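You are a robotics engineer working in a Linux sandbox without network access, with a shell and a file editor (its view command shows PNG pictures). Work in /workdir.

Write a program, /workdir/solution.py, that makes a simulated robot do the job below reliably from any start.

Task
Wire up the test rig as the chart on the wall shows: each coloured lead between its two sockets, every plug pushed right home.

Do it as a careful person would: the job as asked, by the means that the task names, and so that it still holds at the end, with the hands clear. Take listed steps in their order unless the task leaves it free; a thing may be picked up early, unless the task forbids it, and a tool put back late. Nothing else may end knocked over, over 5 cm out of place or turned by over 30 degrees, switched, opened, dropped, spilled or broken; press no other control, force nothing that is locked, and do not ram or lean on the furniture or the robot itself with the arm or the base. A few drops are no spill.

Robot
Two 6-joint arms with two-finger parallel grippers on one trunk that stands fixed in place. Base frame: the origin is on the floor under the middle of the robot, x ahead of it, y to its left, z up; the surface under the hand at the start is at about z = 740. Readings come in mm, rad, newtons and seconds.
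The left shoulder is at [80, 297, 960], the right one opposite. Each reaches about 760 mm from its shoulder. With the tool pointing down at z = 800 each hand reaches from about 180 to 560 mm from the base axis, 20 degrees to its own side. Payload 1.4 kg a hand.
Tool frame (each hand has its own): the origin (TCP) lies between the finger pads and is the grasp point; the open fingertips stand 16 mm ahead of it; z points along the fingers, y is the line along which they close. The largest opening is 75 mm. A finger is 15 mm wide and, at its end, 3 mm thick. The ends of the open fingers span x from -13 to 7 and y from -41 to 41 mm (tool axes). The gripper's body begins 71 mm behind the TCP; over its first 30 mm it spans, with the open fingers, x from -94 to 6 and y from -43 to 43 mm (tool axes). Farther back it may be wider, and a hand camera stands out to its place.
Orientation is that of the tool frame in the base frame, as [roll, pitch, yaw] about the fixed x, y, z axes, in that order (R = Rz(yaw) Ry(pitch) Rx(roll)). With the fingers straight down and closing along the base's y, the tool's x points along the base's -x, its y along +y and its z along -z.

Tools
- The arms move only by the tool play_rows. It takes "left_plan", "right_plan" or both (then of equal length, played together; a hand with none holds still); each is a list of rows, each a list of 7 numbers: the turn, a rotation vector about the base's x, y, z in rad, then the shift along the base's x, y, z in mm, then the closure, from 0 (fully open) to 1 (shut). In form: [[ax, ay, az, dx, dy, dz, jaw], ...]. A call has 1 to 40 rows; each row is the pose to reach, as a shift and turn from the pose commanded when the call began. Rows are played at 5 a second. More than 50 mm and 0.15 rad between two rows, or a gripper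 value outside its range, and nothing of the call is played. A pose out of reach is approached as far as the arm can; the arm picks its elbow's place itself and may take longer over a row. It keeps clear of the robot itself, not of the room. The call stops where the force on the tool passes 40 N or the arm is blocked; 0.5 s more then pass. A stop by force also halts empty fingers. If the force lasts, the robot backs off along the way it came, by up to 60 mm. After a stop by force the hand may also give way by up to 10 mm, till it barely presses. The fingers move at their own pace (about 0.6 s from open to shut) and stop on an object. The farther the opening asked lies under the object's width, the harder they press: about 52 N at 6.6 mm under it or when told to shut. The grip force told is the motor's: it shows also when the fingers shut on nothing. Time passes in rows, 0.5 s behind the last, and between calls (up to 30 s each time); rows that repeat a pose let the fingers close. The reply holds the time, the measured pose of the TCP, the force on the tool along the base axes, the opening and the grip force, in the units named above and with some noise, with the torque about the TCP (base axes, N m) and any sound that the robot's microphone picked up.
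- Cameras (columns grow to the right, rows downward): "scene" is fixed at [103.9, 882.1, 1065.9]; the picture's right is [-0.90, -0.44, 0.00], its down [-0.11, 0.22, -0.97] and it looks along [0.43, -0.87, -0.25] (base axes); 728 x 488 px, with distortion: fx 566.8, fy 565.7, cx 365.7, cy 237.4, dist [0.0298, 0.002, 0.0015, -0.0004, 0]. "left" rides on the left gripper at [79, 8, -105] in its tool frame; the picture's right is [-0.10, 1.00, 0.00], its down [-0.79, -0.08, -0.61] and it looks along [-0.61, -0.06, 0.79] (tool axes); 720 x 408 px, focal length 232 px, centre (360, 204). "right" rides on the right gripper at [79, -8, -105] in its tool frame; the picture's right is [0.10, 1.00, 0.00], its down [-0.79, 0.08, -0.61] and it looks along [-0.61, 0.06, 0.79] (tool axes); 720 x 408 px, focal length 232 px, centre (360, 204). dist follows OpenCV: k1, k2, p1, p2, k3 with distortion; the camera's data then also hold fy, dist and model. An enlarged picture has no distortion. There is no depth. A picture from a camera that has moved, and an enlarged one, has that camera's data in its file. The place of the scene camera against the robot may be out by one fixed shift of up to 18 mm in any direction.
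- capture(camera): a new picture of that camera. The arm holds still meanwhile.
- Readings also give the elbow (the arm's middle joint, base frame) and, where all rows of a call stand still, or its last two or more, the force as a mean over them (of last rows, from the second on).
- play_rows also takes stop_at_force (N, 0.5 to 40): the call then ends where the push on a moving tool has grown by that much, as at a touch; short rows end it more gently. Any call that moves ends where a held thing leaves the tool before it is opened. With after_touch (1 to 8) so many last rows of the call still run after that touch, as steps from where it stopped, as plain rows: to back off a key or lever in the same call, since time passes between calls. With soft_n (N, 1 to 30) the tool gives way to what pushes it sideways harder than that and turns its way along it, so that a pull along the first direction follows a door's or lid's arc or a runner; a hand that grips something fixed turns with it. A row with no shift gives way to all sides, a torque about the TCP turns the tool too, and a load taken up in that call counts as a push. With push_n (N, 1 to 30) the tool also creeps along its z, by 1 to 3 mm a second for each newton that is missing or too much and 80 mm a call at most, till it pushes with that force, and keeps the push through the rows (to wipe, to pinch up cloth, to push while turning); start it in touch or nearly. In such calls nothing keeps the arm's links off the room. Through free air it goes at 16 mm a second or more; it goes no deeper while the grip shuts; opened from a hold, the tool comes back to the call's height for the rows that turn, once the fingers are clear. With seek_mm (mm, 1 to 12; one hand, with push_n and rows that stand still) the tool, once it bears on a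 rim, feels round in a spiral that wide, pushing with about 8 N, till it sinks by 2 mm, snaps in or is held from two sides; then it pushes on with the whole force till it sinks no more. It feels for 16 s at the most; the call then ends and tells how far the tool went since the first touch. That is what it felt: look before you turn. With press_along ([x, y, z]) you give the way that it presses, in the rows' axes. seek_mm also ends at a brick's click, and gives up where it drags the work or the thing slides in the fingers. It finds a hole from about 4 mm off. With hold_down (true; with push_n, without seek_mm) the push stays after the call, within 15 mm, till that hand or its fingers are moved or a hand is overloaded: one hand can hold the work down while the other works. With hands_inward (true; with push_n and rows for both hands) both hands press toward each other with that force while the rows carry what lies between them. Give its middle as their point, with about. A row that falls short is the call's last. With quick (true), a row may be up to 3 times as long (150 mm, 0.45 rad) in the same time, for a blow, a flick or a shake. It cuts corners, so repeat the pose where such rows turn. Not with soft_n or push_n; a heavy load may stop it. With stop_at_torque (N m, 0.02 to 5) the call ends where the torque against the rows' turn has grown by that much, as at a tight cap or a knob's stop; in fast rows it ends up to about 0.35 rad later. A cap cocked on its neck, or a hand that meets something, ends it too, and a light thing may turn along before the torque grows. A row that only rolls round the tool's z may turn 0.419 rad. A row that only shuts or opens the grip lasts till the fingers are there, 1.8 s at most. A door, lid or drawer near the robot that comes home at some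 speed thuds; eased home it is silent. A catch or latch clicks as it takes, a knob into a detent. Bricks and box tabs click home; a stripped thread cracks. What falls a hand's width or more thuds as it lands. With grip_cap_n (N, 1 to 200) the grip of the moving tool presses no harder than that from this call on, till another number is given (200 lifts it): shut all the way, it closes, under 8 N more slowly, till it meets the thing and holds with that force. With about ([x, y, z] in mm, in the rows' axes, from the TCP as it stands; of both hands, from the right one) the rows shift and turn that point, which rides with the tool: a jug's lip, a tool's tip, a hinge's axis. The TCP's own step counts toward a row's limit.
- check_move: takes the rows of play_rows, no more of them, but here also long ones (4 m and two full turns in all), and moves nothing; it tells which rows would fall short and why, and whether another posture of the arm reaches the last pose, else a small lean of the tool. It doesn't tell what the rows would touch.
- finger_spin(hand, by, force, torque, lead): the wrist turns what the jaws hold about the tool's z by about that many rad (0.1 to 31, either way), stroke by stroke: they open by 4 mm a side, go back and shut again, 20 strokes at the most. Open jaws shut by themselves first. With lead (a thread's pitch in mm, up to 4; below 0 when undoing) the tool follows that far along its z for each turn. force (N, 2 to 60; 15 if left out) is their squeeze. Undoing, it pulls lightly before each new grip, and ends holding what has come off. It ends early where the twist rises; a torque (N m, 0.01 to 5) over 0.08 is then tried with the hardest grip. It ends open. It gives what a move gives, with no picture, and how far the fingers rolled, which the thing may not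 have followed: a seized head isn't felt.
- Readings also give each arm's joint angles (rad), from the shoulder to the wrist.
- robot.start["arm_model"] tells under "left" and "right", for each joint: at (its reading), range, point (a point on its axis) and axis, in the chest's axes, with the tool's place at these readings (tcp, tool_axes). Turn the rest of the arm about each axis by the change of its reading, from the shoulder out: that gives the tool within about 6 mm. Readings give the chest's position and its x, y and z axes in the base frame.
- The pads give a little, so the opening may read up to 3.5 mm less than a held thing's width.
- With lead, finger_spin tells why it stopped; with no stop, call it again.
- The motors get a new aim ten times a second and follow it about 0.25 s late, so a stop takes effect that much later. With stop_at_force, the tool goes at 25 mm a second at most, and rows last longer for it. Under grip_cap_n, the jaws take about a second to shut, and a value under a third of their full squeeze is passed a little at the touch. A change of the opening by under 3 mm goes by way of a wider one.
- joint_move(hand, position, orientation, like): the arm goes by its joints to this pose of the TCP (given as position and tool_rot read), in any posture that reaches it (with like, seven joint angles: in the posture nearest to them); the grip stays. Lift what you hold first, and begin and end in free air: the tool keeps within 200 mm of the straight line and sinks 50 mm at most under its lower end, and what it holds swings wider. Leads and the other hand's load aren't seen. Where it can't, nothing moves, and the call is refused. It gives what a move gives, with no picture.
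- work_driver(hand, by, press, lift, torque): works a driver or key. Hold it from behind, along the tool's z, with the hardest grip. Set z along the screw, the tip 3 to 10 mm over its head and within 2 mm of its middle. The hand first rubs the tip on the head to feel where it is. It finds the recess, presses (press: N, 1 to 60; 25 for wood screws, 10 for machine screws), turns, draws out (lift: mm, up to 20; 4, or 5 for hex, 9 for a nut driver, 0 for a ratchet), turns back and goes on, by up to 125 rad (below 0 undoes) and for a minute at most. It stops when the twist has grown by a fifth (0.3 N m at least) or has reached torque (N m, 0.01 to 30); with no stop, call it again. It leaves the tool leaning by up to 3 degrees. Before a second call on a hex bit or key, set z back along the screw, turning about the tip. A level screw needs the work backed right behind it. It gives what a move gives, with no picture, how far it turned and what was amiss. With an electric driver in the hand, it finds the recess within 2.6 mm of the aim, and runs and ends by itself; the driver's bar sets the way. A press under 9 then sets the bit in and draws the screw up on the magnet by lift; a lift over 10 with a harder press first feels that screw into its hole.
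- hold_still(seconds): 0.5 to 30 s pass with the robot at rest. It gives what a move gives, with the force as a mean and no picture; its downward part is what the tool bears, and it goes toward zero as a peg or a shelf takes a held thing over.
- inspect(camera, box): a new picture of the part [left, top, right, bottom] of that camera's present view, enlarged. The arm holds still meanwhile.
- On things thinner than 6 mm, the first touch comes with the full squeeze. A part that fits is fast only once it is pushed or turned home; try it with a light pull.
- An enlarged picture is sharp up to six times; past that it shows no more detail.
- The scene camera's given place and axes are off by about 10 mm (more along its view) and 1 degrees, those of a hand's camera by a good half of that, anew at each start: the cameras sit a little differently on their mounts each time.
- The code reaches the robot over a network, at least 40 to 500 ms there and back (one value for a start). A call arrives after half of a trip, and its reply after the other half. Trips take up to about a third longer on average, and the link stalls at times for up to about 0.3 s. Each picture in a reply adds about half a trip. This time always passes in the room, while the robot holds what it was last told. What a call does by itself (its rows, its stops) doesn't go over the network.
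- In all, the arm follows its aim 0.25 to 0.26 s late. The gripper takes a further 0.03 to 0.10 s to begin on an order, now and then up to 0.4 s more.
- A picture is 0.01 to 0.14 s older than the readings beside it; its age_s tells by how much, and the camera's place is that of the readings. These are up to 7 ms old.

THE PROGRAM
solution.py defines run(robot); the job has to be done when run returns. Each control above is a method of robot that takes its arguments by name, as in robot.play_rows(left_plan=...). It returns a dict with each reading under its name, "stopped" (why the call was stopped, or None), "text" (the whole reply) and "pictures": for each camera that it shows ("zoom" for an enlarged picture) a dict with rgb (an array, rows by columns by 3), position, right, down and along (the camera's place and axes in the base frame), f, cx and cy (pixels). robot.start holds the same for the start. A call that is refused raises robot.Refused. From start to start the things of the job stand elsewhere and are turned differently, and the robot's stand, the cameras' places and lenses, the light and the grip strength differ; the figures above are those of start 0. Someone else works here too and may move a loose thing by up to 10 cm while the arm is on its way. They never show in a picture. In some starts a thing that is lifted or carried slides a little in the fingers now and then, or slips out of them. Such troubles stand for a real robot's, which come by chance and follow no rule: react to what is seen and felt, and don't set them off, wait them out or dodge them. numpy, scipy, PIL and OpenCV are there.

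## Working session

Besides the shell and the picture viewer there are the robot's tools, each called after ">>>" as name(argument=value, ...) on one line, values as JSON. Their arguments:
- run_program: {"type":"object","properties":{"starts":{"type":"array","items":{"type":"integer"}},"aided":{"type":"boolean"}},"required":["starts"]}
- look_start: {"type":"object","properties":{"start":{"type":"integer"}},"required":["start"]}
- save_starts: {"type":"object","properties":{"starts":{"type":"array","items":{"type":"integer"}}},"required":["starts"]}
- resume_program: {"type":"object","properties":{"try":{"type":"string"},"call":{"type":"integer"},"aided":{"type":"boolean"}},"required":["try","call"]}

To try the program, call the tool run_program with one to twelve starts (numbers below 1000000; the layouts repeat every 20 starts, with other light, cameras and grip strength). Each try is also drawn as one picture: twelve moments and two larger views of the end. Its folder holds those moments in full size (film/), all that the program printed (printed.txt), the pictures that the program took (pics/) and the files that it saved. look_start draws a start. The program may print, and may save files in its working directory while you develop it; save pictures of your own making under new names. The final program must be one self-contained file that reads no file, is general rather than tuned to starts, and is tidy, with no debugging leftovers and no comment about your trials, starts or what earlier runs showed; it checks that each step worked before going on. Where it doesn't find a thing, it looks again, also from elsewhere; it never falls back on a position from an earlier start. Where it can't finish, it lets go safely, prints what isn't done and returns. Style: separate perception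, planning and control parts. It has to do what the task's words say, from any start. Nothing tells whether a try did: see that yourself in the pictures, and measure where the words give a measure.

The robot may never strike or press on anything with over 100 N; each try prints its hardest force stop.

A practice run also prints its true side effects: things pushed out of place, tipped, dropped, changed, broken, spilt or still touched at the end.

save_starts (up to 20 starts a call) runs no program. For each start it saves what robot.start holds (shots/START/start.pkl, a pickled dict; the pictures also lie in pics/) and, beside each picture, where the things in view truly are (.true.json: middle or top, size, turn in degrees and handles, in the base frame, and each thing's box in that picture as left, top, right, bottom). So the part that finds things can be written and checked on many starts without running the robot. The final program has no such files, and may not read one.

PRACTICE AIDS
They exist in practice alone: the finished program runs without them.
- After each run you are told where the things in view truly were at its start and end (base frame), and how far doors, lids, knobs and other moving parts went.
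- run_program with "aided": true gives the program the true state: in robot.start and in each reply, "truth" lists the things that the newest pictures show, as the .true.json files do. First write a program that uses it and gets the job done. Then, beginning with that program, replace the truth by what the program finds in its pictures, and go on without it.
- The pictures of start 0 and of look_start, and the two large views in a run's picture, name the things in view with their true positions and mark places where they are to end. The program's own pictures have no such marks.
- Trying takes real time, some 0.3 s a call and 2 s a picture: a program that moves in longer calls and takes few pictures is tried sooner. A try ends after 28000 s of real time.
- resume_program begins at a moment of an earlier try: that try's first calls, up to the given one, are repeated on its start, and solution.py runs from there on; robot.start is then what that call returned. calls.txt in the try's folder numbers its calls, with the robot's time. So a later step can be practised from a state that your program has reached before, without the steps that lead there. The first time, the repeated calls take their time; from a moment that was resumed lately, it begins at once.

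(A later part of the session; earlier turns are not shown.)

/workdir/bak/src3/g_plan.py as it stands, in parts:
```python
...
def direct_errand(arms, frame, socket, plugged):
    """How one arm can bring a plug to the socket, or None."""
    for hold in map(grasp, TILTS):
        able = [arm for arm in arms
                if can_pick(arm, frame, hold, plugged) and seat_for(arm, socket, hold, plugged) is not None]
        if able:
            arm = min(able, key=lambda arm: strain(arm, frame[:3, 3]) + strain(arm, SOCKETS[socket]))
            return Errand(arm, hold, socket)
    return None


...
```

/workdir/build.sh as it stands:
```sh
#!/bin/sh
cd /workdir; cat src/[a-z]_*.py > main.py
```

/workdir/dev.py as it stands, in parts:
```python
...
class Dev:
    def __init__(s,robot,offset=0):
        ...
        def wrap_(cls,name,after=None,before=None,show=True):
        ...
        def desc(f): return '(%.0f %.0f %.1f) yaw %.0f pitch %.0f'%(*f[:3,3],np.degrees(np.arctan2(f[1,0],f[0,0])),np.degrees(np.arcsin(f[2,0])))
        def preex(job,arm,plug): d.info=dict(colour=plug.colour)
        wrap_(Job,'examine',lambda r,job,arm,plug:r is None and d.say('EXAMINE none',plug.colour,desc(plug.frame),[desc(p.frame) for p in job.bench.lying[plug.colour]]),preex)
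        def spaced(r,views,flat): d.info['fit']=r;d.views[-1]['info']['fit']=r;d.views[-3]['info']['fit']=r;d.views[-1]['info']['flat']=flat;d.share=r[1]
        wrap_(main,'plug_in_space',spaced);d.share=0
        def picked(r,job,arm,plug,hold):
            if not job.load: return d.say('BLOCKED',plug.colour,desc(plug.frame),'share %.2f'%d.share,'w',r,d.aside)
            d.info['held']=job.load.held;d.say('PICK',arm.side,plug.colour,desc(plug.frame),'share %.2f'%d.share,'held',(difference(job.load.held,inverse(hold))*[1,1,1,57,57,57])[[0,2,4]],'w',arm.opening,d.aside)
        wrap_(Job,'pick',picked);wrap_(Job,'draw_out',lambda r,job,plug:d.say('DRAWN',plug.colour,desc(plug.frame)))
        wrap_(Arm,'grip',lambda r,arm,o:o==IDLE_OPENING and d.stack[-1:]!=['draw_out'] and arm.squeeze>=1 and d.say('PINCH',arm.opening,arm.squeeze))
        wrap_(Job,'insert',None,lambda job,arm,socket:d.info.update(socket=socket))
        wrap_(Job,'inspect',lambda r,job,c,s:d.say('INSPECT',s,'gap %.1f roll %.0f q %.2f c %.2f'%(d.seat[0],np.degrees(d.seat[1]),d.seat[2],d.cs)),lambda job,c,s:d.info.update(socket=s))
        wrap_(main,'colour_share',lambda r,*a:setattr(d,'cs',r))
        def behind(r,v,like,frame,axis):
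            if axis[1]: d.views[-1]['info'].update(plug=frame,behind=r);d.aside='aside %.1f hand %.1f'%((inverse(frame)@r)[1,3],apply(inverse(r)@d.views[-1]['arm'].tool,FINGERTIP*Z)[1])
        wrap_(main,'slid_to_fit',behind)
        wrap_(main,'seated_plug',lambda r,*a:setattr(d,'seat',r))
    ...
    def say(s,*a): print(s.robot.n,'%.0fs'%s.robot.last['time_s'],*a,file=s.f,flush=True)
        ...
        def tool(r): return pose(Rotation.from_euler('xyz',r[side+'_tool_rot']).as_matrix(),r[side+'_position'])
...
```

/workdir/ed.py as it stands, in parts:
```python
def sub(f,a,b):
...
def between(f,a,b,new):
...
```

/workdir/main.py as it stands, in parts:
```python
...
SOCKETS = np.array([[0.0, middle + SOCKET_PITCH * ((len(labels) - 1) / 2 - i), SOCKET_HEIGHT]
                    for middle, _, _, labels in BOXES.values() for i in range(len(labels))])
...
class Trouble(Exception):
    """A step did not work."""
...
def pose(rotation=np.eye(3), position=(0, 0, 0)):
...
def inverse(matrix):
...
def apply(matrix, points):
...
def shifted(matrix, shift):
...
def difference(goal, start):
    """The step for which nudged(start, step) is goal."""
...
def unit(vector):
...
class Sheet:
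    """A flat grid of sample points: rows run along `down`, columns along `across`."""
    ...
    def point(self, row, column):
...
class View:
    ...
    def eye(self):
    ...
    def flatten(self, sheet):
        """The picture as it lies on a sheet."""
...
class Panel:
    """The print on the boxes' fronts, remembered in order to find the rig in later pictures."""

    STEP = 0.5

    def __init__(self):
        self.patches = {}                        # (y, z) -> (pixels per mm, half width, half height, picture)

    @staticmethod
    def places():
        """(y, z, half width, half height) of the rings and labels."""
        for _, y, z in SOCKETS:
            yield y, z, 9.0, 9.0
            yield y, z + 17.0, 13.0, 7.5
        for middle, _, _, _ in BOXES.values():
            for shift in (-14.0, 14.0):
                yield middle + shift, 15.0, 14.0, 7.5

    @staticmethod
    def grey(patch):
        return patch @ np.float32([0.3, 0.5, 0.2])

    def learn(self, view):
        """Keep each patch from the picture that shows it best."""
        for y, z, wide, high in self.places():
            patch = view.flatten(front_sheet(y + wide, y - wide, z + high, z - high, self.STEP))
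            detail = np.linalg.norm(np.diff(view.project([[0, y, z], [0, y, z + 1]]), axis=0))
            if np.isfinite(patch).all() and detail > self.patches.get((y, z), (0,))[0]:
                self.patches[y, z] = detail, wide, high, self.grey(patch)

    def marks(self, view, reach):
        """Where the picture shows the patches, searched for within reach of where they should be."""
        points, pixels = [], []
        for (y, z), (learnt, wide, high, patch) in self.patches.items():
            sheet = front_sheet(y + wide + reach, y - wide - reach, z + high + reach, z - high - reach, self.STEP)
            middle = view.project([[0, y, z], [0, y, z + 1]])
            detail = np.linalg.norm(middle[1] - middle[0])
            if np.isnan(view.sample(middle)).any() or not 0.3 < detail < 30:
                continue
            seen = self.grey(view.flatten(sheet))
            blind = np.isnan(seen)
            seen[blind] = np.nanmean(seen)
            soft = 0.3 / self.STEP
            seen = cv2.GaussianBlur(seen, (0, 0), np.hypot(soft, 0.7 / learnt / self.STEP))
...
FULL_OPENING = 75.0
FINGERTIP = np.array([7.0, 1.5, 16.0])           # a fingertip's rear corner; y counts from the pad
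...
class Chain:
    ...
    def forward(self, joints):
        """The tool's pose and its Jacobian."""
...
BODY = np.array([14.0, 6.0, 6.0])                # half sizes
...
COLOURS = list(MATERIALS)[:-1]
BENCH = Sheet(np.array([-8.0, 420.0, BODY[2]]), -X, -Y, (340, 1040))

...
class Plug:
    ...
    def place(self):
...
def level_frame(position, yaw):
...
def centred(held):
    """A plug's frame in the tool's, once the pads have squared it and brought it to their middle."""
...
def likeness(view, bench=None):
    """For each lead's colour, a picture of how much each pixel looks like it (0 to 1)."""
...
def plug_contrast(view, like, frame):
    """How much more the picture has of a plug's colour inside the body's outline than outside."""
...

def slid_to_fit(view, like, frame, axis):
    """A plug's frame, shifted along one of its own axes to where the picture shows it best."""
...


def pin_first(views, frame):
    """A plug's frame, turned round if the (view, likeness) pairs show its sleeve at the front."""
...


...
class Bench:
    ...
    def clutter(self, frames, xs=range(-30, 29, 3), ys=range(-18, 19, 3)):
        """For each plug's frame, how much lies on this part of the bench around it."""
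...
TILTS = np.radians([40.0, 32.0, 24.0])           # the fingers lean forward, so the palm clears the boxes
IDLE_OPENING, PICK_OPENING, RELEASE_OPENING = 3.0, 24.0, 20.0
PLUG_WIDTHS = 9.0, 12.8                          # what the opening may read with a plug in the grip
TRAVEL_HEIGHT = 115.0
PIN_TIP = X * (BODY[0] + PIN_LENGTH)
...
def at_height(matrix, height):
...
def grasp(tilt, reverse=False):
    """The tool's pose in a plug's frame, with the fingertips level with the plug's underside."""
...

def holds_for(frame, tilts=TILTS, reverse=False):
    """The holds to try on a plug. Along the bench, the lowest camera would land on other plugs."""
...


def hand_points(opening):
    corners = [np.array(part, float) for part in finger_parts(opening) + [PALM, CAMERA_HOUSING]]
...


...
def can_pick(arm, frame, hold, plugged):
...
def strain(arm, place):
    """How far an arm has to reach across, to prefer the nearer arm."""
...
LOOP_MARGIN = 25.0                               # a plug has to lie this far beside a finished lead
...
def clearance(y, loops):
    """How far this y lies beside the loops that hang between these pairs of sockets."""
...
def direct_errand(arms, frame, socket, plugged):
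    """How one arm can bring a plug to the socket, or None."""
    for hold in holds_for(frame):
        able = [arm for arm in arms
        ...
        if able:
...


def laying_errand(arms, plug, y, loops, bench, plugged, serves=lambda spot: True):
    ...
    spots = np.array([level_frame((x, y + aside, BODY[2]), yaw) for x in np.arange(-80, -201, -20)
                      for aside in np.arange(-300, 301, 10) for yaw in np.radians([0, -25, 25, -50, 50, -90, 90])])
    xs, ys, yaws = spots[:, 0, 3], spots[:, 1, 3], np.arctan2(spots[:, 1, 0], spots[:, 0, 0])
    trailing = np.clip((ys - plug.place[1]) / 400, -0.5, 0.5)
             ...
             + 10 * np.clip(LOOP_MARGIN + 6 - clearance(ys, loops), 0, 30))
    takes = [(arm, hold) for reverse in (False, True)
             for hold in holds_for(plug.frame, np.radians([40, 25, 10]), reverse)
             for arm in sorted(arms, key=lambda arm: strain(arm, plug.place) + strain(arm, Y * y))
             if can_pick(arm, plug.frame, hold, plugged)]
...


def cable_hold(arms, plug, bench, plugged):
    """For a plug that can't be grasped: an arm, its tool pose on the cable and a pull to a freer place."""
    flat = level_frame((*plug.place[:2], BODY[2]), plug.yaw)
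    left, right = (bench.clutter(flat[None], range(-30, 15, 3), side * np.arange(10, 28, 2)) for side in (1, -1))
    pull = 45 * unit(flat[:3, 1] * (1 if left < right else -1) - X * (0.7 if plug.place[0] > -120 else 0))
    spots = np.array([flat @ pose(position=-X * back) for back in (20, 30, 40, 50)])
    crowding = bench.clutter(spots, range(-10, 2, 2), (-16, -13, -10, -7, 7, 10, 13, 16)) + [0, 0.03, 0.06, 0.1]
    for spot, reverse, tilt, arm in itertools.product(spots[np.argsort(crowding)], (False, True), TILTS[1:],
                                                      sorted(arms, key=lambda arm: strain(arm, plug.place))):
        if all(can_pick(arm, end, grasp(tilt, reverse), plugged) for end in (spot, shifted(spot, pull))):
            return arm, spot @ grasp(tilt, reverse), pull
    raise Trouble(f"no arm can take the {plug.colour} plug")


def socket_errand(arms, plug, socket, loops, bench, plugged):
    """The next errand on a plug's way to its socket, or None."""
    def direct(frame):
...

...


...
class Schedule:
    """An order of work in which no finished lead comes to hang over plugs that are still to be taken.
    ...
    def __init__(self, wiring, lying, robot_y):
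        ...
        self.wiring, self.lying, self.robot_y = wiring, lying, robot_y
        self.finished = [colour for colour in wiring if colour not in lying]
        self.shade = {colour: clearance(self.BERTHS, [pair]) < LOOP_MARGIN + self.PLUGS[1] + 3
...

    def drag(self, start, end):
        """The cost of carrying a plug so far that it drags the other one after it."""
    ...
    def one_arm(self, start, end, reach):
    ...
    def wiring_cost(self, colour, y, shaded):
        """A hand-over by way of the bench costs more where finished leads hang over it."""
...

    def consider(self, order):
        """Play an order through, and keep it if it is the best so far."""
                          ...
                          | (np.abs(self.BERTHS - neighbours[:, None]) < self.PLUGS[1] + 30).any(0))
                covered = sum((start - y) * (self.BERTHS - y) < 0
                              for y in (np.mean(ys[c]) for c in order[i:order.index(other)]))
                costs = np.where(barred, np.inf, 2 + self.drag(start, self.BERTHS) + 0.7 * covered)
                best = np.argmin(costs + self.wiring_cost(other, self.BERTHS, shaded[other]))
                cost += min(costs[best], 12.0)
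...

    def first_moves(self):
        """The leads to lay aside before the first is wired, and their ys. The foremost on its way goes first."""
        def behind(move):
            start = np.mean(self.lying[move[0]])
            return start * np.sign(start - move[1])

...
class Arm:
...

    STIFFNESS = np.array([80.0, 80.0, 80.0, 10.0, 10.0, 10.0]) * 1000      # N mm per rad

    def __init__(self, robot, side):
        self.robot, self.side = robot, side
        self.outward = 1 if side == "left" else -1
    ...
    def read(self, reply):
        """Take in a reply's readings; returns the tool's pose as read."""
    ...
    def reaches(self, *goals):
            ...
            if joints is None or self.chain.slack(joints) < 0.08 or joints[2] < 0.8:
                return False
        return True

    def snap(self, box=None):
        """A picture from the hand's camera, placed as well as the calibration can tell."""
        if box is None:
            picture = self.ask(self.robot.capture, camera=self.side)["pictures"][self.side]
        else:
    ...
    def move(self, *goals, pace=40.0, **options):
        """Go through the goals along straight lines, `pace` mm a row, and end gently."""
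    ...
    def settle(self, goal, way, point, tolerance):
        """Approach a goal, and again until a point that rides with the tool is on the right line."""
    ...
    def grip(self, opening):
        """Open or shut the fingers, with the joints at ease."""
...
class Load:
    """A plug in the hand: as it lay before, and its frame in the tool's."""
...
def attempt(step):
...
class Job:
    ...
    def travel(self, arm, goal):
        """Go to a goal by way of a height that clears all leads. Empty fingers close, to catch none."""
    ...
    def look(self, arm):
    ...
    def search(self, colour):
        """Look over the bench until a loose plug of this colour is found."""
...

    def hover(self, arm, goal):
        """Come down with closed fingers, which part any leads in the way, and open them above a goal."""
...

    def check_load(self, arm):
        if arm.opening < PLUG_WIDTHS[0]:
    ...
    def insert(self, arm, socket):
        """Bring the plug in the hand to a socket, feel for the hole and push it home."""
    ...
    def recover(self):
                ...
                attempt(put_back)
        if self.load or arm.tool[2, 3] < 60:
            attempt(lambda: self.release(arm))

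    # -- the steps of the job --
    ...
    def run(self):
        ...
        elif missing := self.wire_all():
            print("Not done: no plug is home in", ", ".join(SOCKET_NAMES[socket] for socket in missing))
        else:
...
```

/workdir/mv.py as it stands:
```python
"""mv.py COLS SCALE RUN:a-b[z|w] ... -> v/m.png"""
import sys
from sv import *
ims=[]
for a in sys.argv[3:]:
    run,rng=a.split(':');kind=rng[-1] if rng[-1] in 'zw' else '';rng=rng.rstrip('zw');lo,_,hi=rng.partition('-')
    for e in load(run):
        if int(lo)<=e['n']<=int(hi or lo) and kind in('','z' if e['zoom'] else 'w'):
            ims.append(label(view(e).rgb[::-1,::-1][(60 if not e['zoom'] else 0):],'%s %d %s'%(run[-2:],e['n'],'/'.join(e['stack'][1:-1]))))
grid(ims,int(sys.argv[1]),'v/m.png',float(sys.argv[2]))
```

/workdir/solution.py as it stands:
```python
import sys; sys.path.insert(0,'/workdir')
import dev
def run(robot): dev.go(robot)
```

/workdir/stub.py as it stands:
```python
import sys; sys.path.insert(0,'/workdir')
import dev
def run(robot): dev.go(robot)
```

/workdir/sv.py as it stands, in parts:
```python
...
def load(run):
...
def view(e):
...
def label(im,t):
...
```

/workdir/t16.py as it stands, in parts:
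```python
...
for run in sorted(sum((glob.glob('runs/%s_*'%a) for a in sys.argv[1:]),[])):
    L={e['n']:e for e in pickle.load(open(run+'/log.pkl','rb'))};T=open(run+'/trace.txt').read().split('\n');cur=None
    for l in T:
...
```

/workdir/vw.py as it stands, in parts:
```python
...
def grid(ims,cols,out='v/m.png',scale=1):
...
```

```bash
cd /workdir && cat lay.py | head -30; ls shots | tr '\n' ' '; python3 - <<'E'
import json,glob
f=sorted(glob.glob('/workdir/shots/17/*.true.json')+glob.glob('/workdir/shots/17/pics/*.true.json'))
print(f)
for x in f[:1]:
    print(str(json.load(open(x)))[:1500])
E
```

```text
import json,glob,numpy as np,pickle
def things(s):
    T=[]
    for f in glob.glob(f'shots/{s}/pics/*.true.json'):
        for t in json.load(open(f))['things']:
            if not any(t['name']==u['name'] and t['centre']==u['centre'] for u in T): T.append(t)
    return T
if __name__=='__main__':
  print(set(t['name'] for s in range(20) for t in things(s)))
  for s in range(20):
    T=things(s);c=json.load(open(f'shots/{s}/pics/000_scene.json'))
    print(s,np.round(c['position']),[(t['name'][:6],[int(v) for v in t['centre'][:2]],t.get('yaw')) for t in T if 'plug' not in t['name'] and 'lead' not in t['name']][:3],sum('plug' in t['name'] for t in T))
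0 1 10 11 12 13 14 15 16 17 18 19 2 3 4 5 6 7 8 9 ['/workdir/shots/17/pics/000_left.true.json', '/workdir/shots/17/pics/000_right.true.json', '/workdir/shots/17/pics/000_scene.true.json']
{'time_s': 0.0, 'things': [{'name': 'green test lead', 'centre': [271.0, 380.0, 742.0], 'corners': [[202.0, 406.0, 742.0], [201.0, 374.0, 742.0], [351.0, 344.0, 746.0], [359.0, 385.0, 746.0]], 'top_z': 746.0, 'box': [407, 8, 472, 142]}, {'name': 'green test plug', 'centre': [383.0, 381.0, 746.0], 'size': [12.0, 12.0, 52.0], 'yaw': -100.0, 'tilt': 90, 'foot_top_z': [740.0, 752.0], 'box': [423, 141, 435, 170]}, {'name': 'green test plug', 'centre': [376.0, 340.0, 746.0], 'size': [12.0, 12.0, 52.0], 'yaw': -100.0, 'tilt': 90, 'foot_top_z': [740.0, 752.0], 'box': [399, 138, 410, 167]}, {'name': 'red test lead', 'centre': [273.0, 255.0, 742.0], 'corners': [[356.0, 284.0, 746.0], [199.0, 262.0, 742.0], [207.0, 232.0, 742.0], [360.0, 242.0, 746.0]], 'top_z': 746.0, 'box': [323, 18, 371, 147]}, {'name': 'red test plug', 'centre': [381.0, 286.0, 746.0], 'size': [12.0, 12.0, 52.0], 'yaw': -85.0, 'tilt': 90, 'foot_top_z': [740.0, 752.0], 'box': [367, 143, 376, 171]}, {'name': 'red test plug', 'centre': [384.0, 244.0, 746.0], 'size': [12.0, 12.0, 52.0], 'yaw': -85.0, 'tilt': 90, 'foot_top_z': [740.0, 752.0], 'box': [342, 146, 352, 174]}, {'name': 'white test lead', 'centre': [298.0, 162.0, 742.0], 'corners': [[376.0, 200.0, 746.0], [227.0, 163.0, 742.0], [230.0, 132.0, 742.0], [385.0, 163.0, 746.0]], 'top_z': 746.0, 'box': [251, 49, 322, 163]}, {'name': 'white test plug', 'centre': [400.0, 207.0, 746.0], 'size': [12.0, 12.0, 52.0], 'yaw': -73.0, 'tilt': 90, 'foot_top_z': [740.0, 752.0], 
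```

```bash
cd /workdir && python3 mv.py 3 0.72 020_start59:576-592w 020_start59:650-690w && python3 -c "
from PIL import Image;print(Image.open('v/m.png').size)"
```

```text
(1555, 1002)
```

View /workdir/v/m.png

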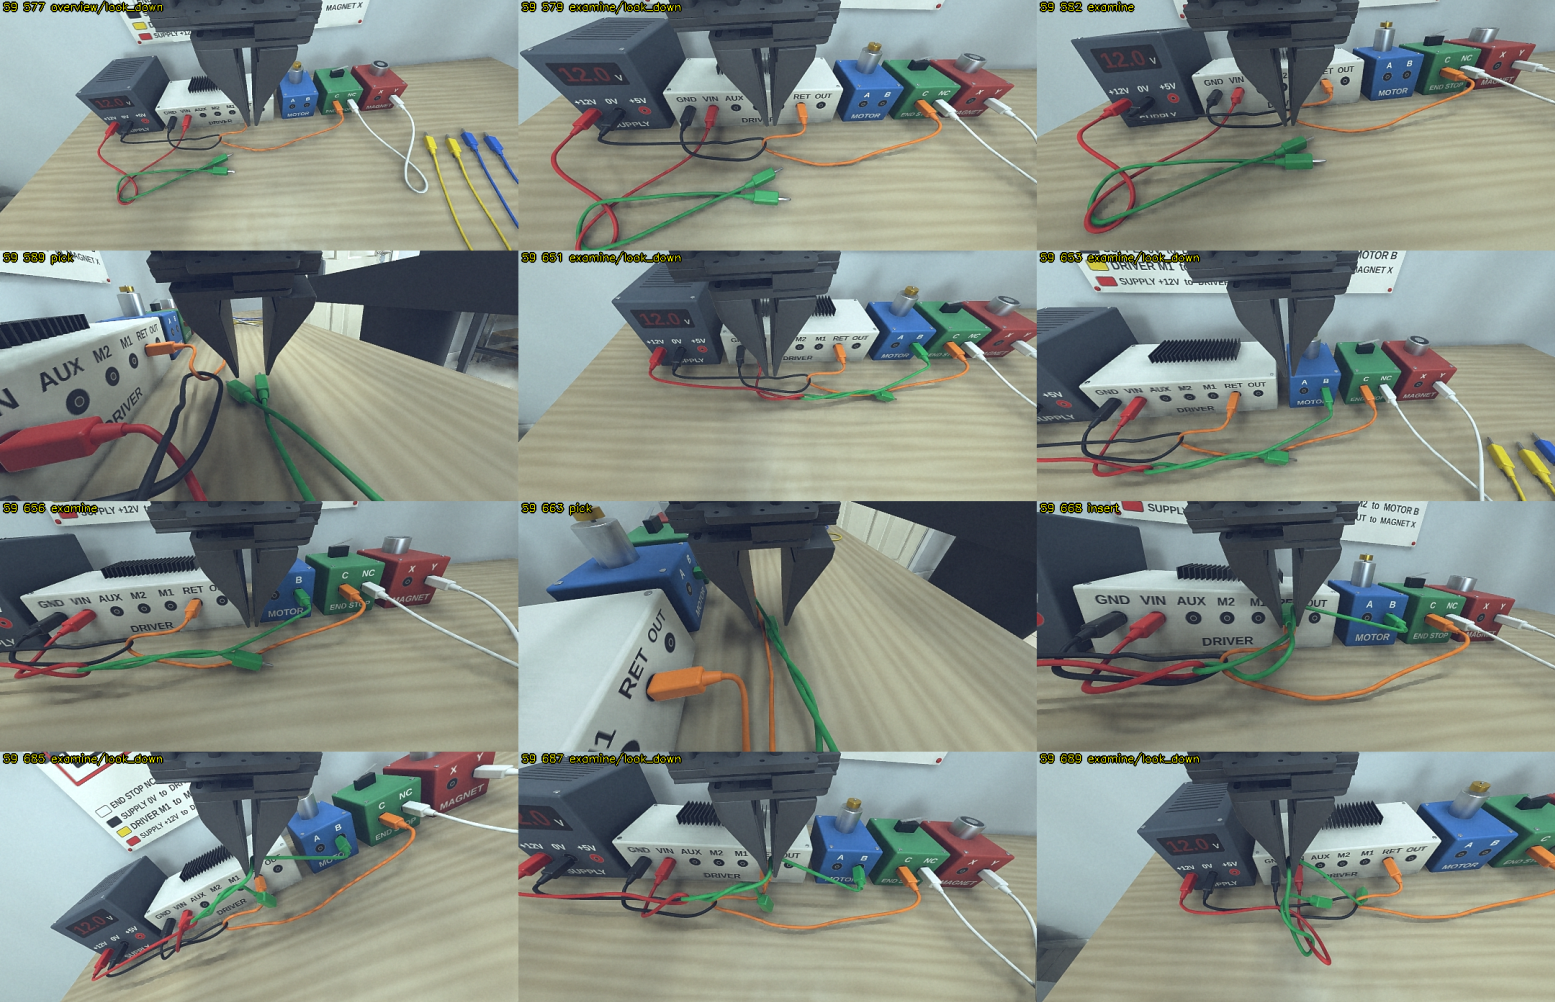

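```bash
cd /workdir && cat ed.py t10.py; cp -r src bak/src4; python3 - <<'E'
import json,glob
for s in (17,3):
  for f in glob.glob(f'/workdir/shots/{s}/pics/000_scene.true.json'):
    print([(t['name'],t['centre'],t.get('size')) for t in json.load(open(f))['things'] if 'test' not in t['name']])
E
```

```text
def sub(f,a,b):
    f='src/'+f+'.py';s=open(f).read();assert s.count(a)==1,(f,a,s.count(a));open(f,'w').write(s.replace(a,b))
def between(f,a,b,new):
    f='src/'+f+'.py';s=open(f).read();i=s.index(a);j=s.index(b,i) if b else len(s);open(f,'w').write(s[:i]+new+s[j:])
from main import *
import time
rng=np.random.default_rng(1)
W=dict(red=[0,4],black=[1,3],green=[6,11],yellow=[7,10],orange=[8,12],blue=[9,14],white=[13,15])
C=dict(green=185,red=78,white=0,black=-97,orange=-165,yellow=-240,blue=-320)
for Y0 in (75,75,110,140,160,180,200,240,240):
    L={c:y+rng.normal()*12+np.array([-19,19]) for c,y in C.items()}
    t=time.time();S=Schedule(W,L,-Y0)
    print(Y0,'%.1fs cost %.1f'%(time.time()-t,S.cost),' '.join((str({k:int(v) for k,v in S.moves[c].items()}) if c in S.moves else '')+c for c in S.order))
[]
[]
```

```bash
cd /workdir && cat > t21.py <<'E'
from sv import *
S=Sheet(np.array([20.0,480.0,0.]),-2*X,-2*Y,(230,620))
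ims=[]
for run in sys.argv[1:]:
    acc=[]
    for e in load(run)[:70]:
        if not e['zoom'] and 'look_down' in e['stack']:
            v=view(e);f=v.flatten(S);P=S.point(*np.indices(S.shape));f[np.linalg.norm(P-v.eye,axis=-1)>3.2*v.eye[2]]=np.nan;acc.append(f)
    im=np.nan_to_num(np.nanmedian(acc,0)).astype(np.uint8)
    for y in (340,-600):
        c=int((480-y)/2);im[:,c]=(255,0,255)
    im[160]=(255,0,255)
    ims.append(label(im,run))
grid(ims,2,'v/m.png',1)
E
python3 t21.py 020_start57 020_start58 020_start66 020_start60 2>&1 | grep -v Warn | tail -3
```

```text
  im=np.nan_to_num(np.nanmedian(acc,0)).astype(np.uint8)
```

View /workdir/v/m.png

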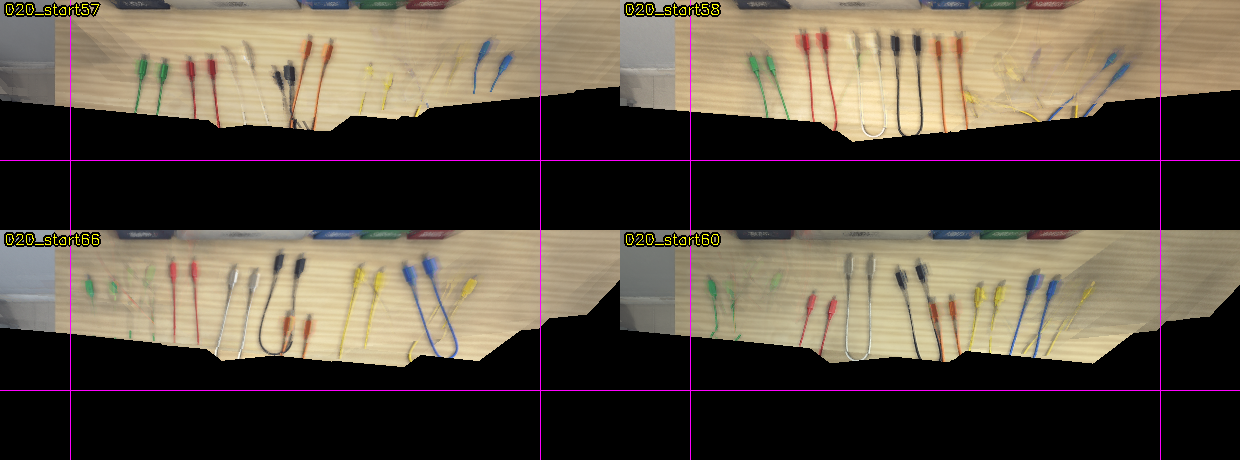

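```bash
cd /workdir && cat > /tmp/e1.py <<'E'
import sys; sys.path.insert(0,'/workdir')
from ed import *
sub('d_plugs','BENCH = Sheet(np.array([-8.0, 420.0, BODY[2]]), -X, -Y, (340, 1040))','BENCH = Sheet(np.array([-8.0, 360.0, BODY[2]]), -X, -Y, (310, 1000))')
between('e_held','def slid_to_fit','def pin_first','''def slid_to_fit(view, like, frame, axis, lifts=(0.0,)):
    """A plug's frame, shifted along one of its own axes to where the picture shows it best.

    lifts: by how much it may seem to lie higher, which is allowed for but not taken over.
    """
    def worth(shift, lift):
        seeming = frame @ pose(position=axis * shift + Z * lift)
        return plug_contrast(view, like, seeming) - 0.004 * abs(shift) - 0.008 * abs(lift)

    shift, _ = max(itertools.product(np.arange(-12, 12.1, 0.5), lifts), key=lambda pair: worth(*pair))
    return frame @ pose(position=axis * shift)


''')
between('g_plan','def holds_for','def hand_points','')
sub('g_plan','for hold in holds_for(frame):','for hold in map(grasp, TILTS):')
sub('g_plan','''    takes = [(arm, hold) for reverse in (False, True)
             for hold in holds_for(plug.frame, np.radians([40, 25, 10]), reverse)
''','''    holds = [grasp(tilt, reverse) for reverse in (False, True) for tilt in np.radians([40, 25, 10, -5])]
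    takes = [(arm, hold) for hold in holds
''')
sub('g_plan','''                      for aside in np.arange(-300, 301, 10) for yaw in np.radians([0, -25, 25, -50, 50, -90, 90])])''',
'''                      for aside in np.arange(-300, 301, 10) for yaw in np.radians([0, -25, 25, -50, 50, -90, 90])
                      if y + aside < BENCH.origin[1] - 35])''')
sub('g_plan','IDLE_OPENING, PICK_OPENING, RELEASE_OPENING = 3.0, 24.0, 20.0','IDLE_OPENING, TIGHT_OPENING, RELEASE_OPENING, PICK_OPENING = 3.0, 16.0, 20.0, 24.0')
sub('g_plan','TRAVEL_HEIGHT = 115.0','HOVER_HEIGHT, TRAVEL_HEIGHT = 21.0, 115.0        # above a grasp; above the bench')
sub('g_plan','''                covered = sum((start - y) * (self.BERTHS - y) < 0
                              for y in (np.mean(ys[c]) for c in order[i:order.index(other)]))
                costs = np.where(barred, np.inf, 2 + self.drag(start, self.BERTHS) + 0.7 * covered)
''','''                crossings = sum(self.crossings(start, np.mean(ys[c]), c) for c in order[i:order.index(other)])
                costs = np.where(barred, np.inf, 2 + self.drag(start, self.BERTHS) + crossings)
''')
sub('g_plan','''    def consider(self, order):''','''    def crossings(self, start, y, colour):
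        """For each berth, how often a lead laid there from start crosses one that is wired from y before it."""
        end = SOCKETS[self.wiring[colour], 1].mean()
        return 1.0 * ((start - y) * (self.BERTHS - y) < 0) + ((self.BERTHS - y) * (self.BERTHS - end) < 0)

    def consider(self, order):''')
between('g_plan','def cable_hold','def socket_errand','''def cable_hold(arms, plug, bench, plugged):
    """For a plug that can't be grasped: an arm, its tool pose on the cable and a pull to a freer place."""
    flat = level_frame((*plug.place[:2], BODY[2]), plug.yaw)
    left, right = (bench.clutter(flat[None], range(-30, 15, 3), side * np.arange(10, 28, 2)) for side in (1, -1))
    pull = 45 * unit(flat[:3, 1] * (1 if left < right else -1) - X * (0.7 if plug.place[0] > -100 else 0))
    spots = np.array([flat @ pose(position=-X * back) for back in (18, 26, 34)])
    crowding = bench.clutter(spots, range(-10, 2, 2), (-12, -10, -8, 8, 10, 12)) + [0, 0.03, 0.1]
    for spot, reverse, tilt, arm in itertools.product(
            spots[np.argsort(crowding)], (False, True), np.radians([25, 10, -5]),
            sorted(arms, key=lambda arm: strain(arm, plug.place))):
        if all(can_pick(arm, end, grasp(tilt, reverse), plugged) for end in (spot, shifted(spot, pull))):
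            return arm, spot @ grasp(tilt, reverse), pull
    raise Trouble(f"no arm can take the {plug.colour} plug")


''')
sub('h_arm','''      # N mm per rad
''','''      # N mm per rad
    CAMERA_MIDDLE = np.array([95.0, 0.0, -125.0])                          # in the tool frame
    STAND_FRONT, STAND_TOP = 188.0, 888.0        # base x and z; the camera has to stay before or above them
''')
sub('h_arm','''                return False
        return True

    def snap''','''                return False
            x, _, z = apply(self.chain.forward(joints)[0], self.CAMERA_MIDDLE)
            if x < self.STAND_FRONT and z < self.STAND_TOP:
                return False
        return True

    def snap''')
between('m_job','    def hover(self','    def check_load','''    def hover(self, arm, goal, opening):
        """Come down with closed fingers, which part any leads in the way, and open them above a goal."""
        self.travel(arm, shifted(goal, (HOVER_HEIGHT + 15) * Z))
        arm.settle(shifted(goal, HOVER_HEIGHT * Z), -Z, FINGERTIP * Z, 1.5)
        arm.grip(opening)

    def sink(self, arm, goal):
        """Go straight down to a goal's height, and press on a little if the hand stays short of it."""
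        for beyond in (0.0, 3.0):
            arm.move(at_height(arm.tool, goal[2, 3] + 0.3 - beyond), pace=5, touching=True)
            if arm.tool[2, 3] < goal[2, 3] + 5:
                return

    def straddle(self, arm, plug, hold, opening):
        """Bring the fingers down on either side of a plug. Returns its frame in the tool's, or None."""
        self.hover(arm, plug.frame @ hold, opening)
        view = self.look(arm)
        frame = slid_to_fit(view, likeness(view)[plug.colour], plug.frame, Y, np.arange(-4, 6.1, 2))
        room = opening / 2 - BODY[1]
        if abs(apply(inverse(frame) @ arm.tool, FINGERTIP * Z)[1]) > 0.4 * room:
            arm.settle(shifted(frame @ hold, HOVER_HEIGHT * Z), -Z, FINGERTIP * Z, 0.3 * room)
        self.sink(arm, frame @ hold)
        held = centred(inverse(arm.tool) @ frame)
        along, _, above = (inverse(held) - hold)[:3, 3]
        if -5 < along < 8 and above < 6:
            return held
        arm.move(shifted(arm.tool, HOVER_HEIGHT * Z), pace=10, touching=True)
        return None

    def pick(self, arm, plug, hold):
        """Grasp a plug. Returns the opening at which the fingers stopped; `load` tells if they have it."""
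        for opening in (PICK_OPENING, TIGHT_OPENING):
            held = self.straddle(arm, plug, hold, opening)
            if held is not None:
                arm.grip(0)
                if PLUG_WIDTHS[0] < arm.opening < PLUG_WIDTHS[1]:
                    self.load = Load(plug, held)
                break
        width = arm.opening
        if not self.load:
            self.release(arm)
        return width

    def draw_out(self, plug):
        """Pinch a plug's cable lightly, and draw the plug away from what keeps the fingers off it."""
        arm, goal, pull = cable_hold(self.arms, plug, self.bench, self.plugged)
        self.hover(arm, goal, TIGHT_OPENING - 2)
        self.sink(arm, goal)
        arm.grip(IDLE_OPENING)
        arm.move(shifted(arm.tool, pull + 5 * Z), pace=10, touching=True)
        self.release(arm)

    def release(self, arm):
        """Open the fingers and lift them off the plug; no cable may stay between them."""
        arm.grip(max(RELEASE_OPENING, arm.opening + 4))
        self.load = None
        across = arm.tool[:3, 1]
        low = shifted(arm.tool, 16 * unit(Z - across * across[2]))
        for opening, higher in ((45, 0), (65, 25), (65, 55)):
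            arm.move(low, pace=10, touching=True)
            arm.move(at_height(low, max(low[2, 3] + 20, TRAVEL_HEIGHT - 10) + higher), pace=20, opening=opening)
            arm.grip(IDLE_OPENING)
            if arm.squeeze < 3:
                return
        arm.grip(FULL_OPENING)
        raise Trouble("a lead keeps hanging between the fingers")

''')
sub('m_job','''        if self.load or arm.tool[2, 3] < 60:
            attempt(lambda: self.release(arm))
''','''        if not arm.command_known and arm.tool[0, 3] < -100:
            attempt(lambda: arm.move(shifted(arm.tool, 25 * (X + Z)), touching=True))
        if self.load or arm.tool[2, 3] < 60 or not arm.command_known:
            attempt(lambda: self.release(arm))
''')
sub('m_job','"Not done: no plug is home in"','"Not done: no plug is seen to be home in"')
E
python3 /tmp/e1.py && ./build.sh && python3 t10.py && sed -i 's/def behind(r,v,like,frame,axis):/def behind(r,v,like,frame,axis,*a):/' dev.py && grep -n "holds_for" src/*.py
```

```text
75 3.5s cost 11.4 {'green': 275}red black {'yellow': -435}orange blue white green yellow
75 3.4s cost 11.2 {'green': 275}red black {'yellow': -435}orange blue white green yellow
110 3.3s cost 11.1 {'green': 275}red black {'yellow': -435}orange blue white green yellow
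140 3.6s cost 14.0 {'green': 275}red {'blue': -435}white black {'yellow': -15}orange yellow green blue
160 3.8s cost 14.0 {'white': -40, 'green': 275}red {'blue': -435}white black {'yellow': -15}orange yellow green blue
180 3.6s cost 13.9 {'green': 275}red {'yellow': -435, 'blue': -510}white black orange green yellow blue
200 3.6s cost 14.6 {'green': 275}red {'yellow': -435, 'blue': -510}white black orange green yellow blue
240 3.2s cost 11.5 {'green': 275}red {'blue': -435}white black {'yellow': -15}orange yellow green blue
240 3.1s cost 11.5 {'green': 275}red {'blue': -435}white black {'yellow': -15}orange yellow green blue
```

```bash
cd /workdir && cat > /tmp/e2.py <<'E'
import sys; sys.path.insert(0,'/workdir')
from ed import *
between('g_plan','    def crossings','    def first_moves','''    @staticmethod
    def crossings(start, end, ys):
        """The cost of carrying a lead over the loose leads at these ys, which it may take along."""
        return sum(0.9 * ((start - y) * (end - y) < 0) for y in ys)

    def consider(self, order):
        """Play an order through, and keep it if it is the best so far."""
        shades = np.cumsum([np.zeros(len(self.BERTHS))] + [self.shade[c] for c in self.finished + list(order)], 0)
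        shaded = dict(zip(order, shades[len(self.finished):] > 0))
        ys, middles, cost, moves = dict(self.lying), dict(self.middles), 0.0, {}
        for i, colour in enumerate(order):
            in_way = [c for c in order[i + 1:] if clearance(ys[c], [self.wiring[colour]]).min() < LOOP_MARGIN]
            staying = [middles[c] for c in order[i:] if c not in in_way]
            for other in in_way:
                start = middles[other]
                neighbours = np.concatenate([ys[c] for c in order[i:] if c != other])
                barred = (shaded[other] | ~self.one_arm(start, self.BERTHS, self.PICK_REACH)
                          | (np.abs(self.BERTHS - neighbours[:, None]) < self.PLUGS[1] + 30).any(0))
                now = np.where(barred, np.inf, 2 + self.drag(start, self.BERTHS)
                               + self.crossings(start, self.BERTHS, staying))
                later = self.wiring_cost(other, self.BERTHS, shaded[other]) + sum(
                    self.crossings(middles[c], self.homes[c], [self.BERTHS]) for c in order[i:order.index(other)])
                best = np.argmin(now + later)
                cost += min(now[best], 12.0)
                if now[best] < 12:
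                    middles[other] = moves.setdefault(colour, {})[other] = self.BERTHS[best]
                    ys[other] = middles[other] + self.PLUGS
            cost += (self.wiring_cost(colour, middles[colour], shaded[colour])
                     + self.crossings(middles[colour], self.homes[colour], [middles[c] for c in order[i + 1:]]))
            if cost >= self.cost:
                return
        self.cost, self.order, self.moves = cost, order, moves

''')
sub('g_plan','''        self.finished = [''','''        self.middles = {colour: np.mean(ys) for colour, ys in lying.items()}
        self.homes = {colour: SOCKETS[pair, 1].mean() for colour, pair in wiring.items()}
        self.finished = [''')
sub('g_plan','start = np.mean(self.lying[move[0]])','start = self.middles[move[0]]')
E
python3 /tmp/e2.py && ./build.sh && cat > t10.py <<'E'
from main import *
import time,glob,re,ast
W=dict(red=[0,4],black=[1,3],green=[6,11],yellow=[7,10],orange=[8,12],blue=[9,14],white=[13,15])
seen=set()
for d in sorted(glob.glob('runs/01[6-9]_*')+glob.glob('runs/02*'),reverse=True):
    n=int(d.split('start')[1])%20
    try: T=open(d+'/trace.txt').read();Y0=float(re.search(r'RIG \[ *\S+ +(\S+)',T)[1]);L=ast.literal_eval(re.search(r"PLAN .* (\{'gre': \[.*\})",T)[1])
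    except Exception: continue
    if n in seen or len(L)<7: continue
    seen.add(n)
    L={c:np.array(L[c[:3]],float) for c in COLOURS}
    t=time.time();S=Schedule(W,L,-Y0)
    print(n,int(Y0),'%.1fs %.1f'%(time.time()-t,S.cost),' '.join((str({k:int(v) for k,v in S.moves[c].items()}) if c in S.moves else '')+c for c in S.order).replace("'",""))
E
python3 t10.py
```

```text
11 139 3.8s 15.2 {green: 275}red {yellow: -435, blue: -510}white black orange green yellow blue
8 199 3.6s 17.2 {green: 275}red black {yellow: -105, blue: -435}white {orange: -240}yellow orange green blue
6 247 3.1s 16.6 {green: 275}red black {yellow: -435}orange blue white green yellow
2 193 3.3s 16.2 {yellow: -435, blue: -510}white {green: 275}red black orange yellow blue green
0 227 3.1s 16.8 {green: 275}red black {yellow: -435}orange blue white green yellow
19 186 3.2s 15.3 {green: 275}red {yellow: -435, blue: -510}white black orange green yellow blue
18 81 3.0s 13.7 {green: 275}red black {white: -15, yellow: -445}orange blue white green yellow
17 181 3.6s 15.7 {green: 275}red {yellow: -435, blue: -510}white black orange green yellow blue
16 133 3.4s 15.4 {green: 275}red {yellow: -435, blue: -510}white black orange green yellow blue
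15 183 3.6s 17.4 {green: 275}red black {yellow: -115, blue: -435}white {orange: -240}yellow orange green blue
14 234 3.7s 16.3 {green: 275}red black {yellow: -120, blue: -435}white {orange: -240}yellow orange green blue
13 190 3.7s 15.8 {green: 275}red {yellow: -435, blue: -510}white black orange green yellow blue
7 186 3.5s 16.9 {green: 275}red black {yellow: -120, blue: -435}white {orange: -240}yellow orange green blue
12 90 3.3s 12.5 {green: 275}red black {yellow: -460}orange blue white green yellow
10 96 3.5s 12.9 {green: 275}red black {blue: -350, yellow: -435}orange blue white green yellow
4 186 3.8s 17.1 {green: 275}red black {yellow: -110, blue: -435}white {orange: -240}yellow orange green blue
1 237 3.8s 16.1 {green: 275}red black {yellow: -115, blue: -435}white {orange: -240}yellow orange green blue
```

```bash
cd /workdir && python3 - <<'E'
s=open('dev.py').read()
s=s.replace("        wrap_(Job,'pick',picked);","""        def straddled(r,job,arm,plug,hold,opening):
            if r is None or opening<20: d.say('STRADDLE',opening,'fail' if r is None else 'ok',d.aside,d.sunk)
        def sunk(r,job,arm,goal): d.sunk='sunk %s'%difference(arm.tool,goal)[:3];d.aside+=' end %.1f'%apply(inverse(goal)@arm.tool,FINGERTIP*Z)[1]
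        d.aside='';wrap_(Job,'sink',sunk);wrap_(Job,'straddle',straddled)
        wrap_(Job,'pick',picked);""")
open('dev.py','w').write(s)
E
python3 -c "import dev"; cp stub.py solution.py
```

```text
(no output)
```

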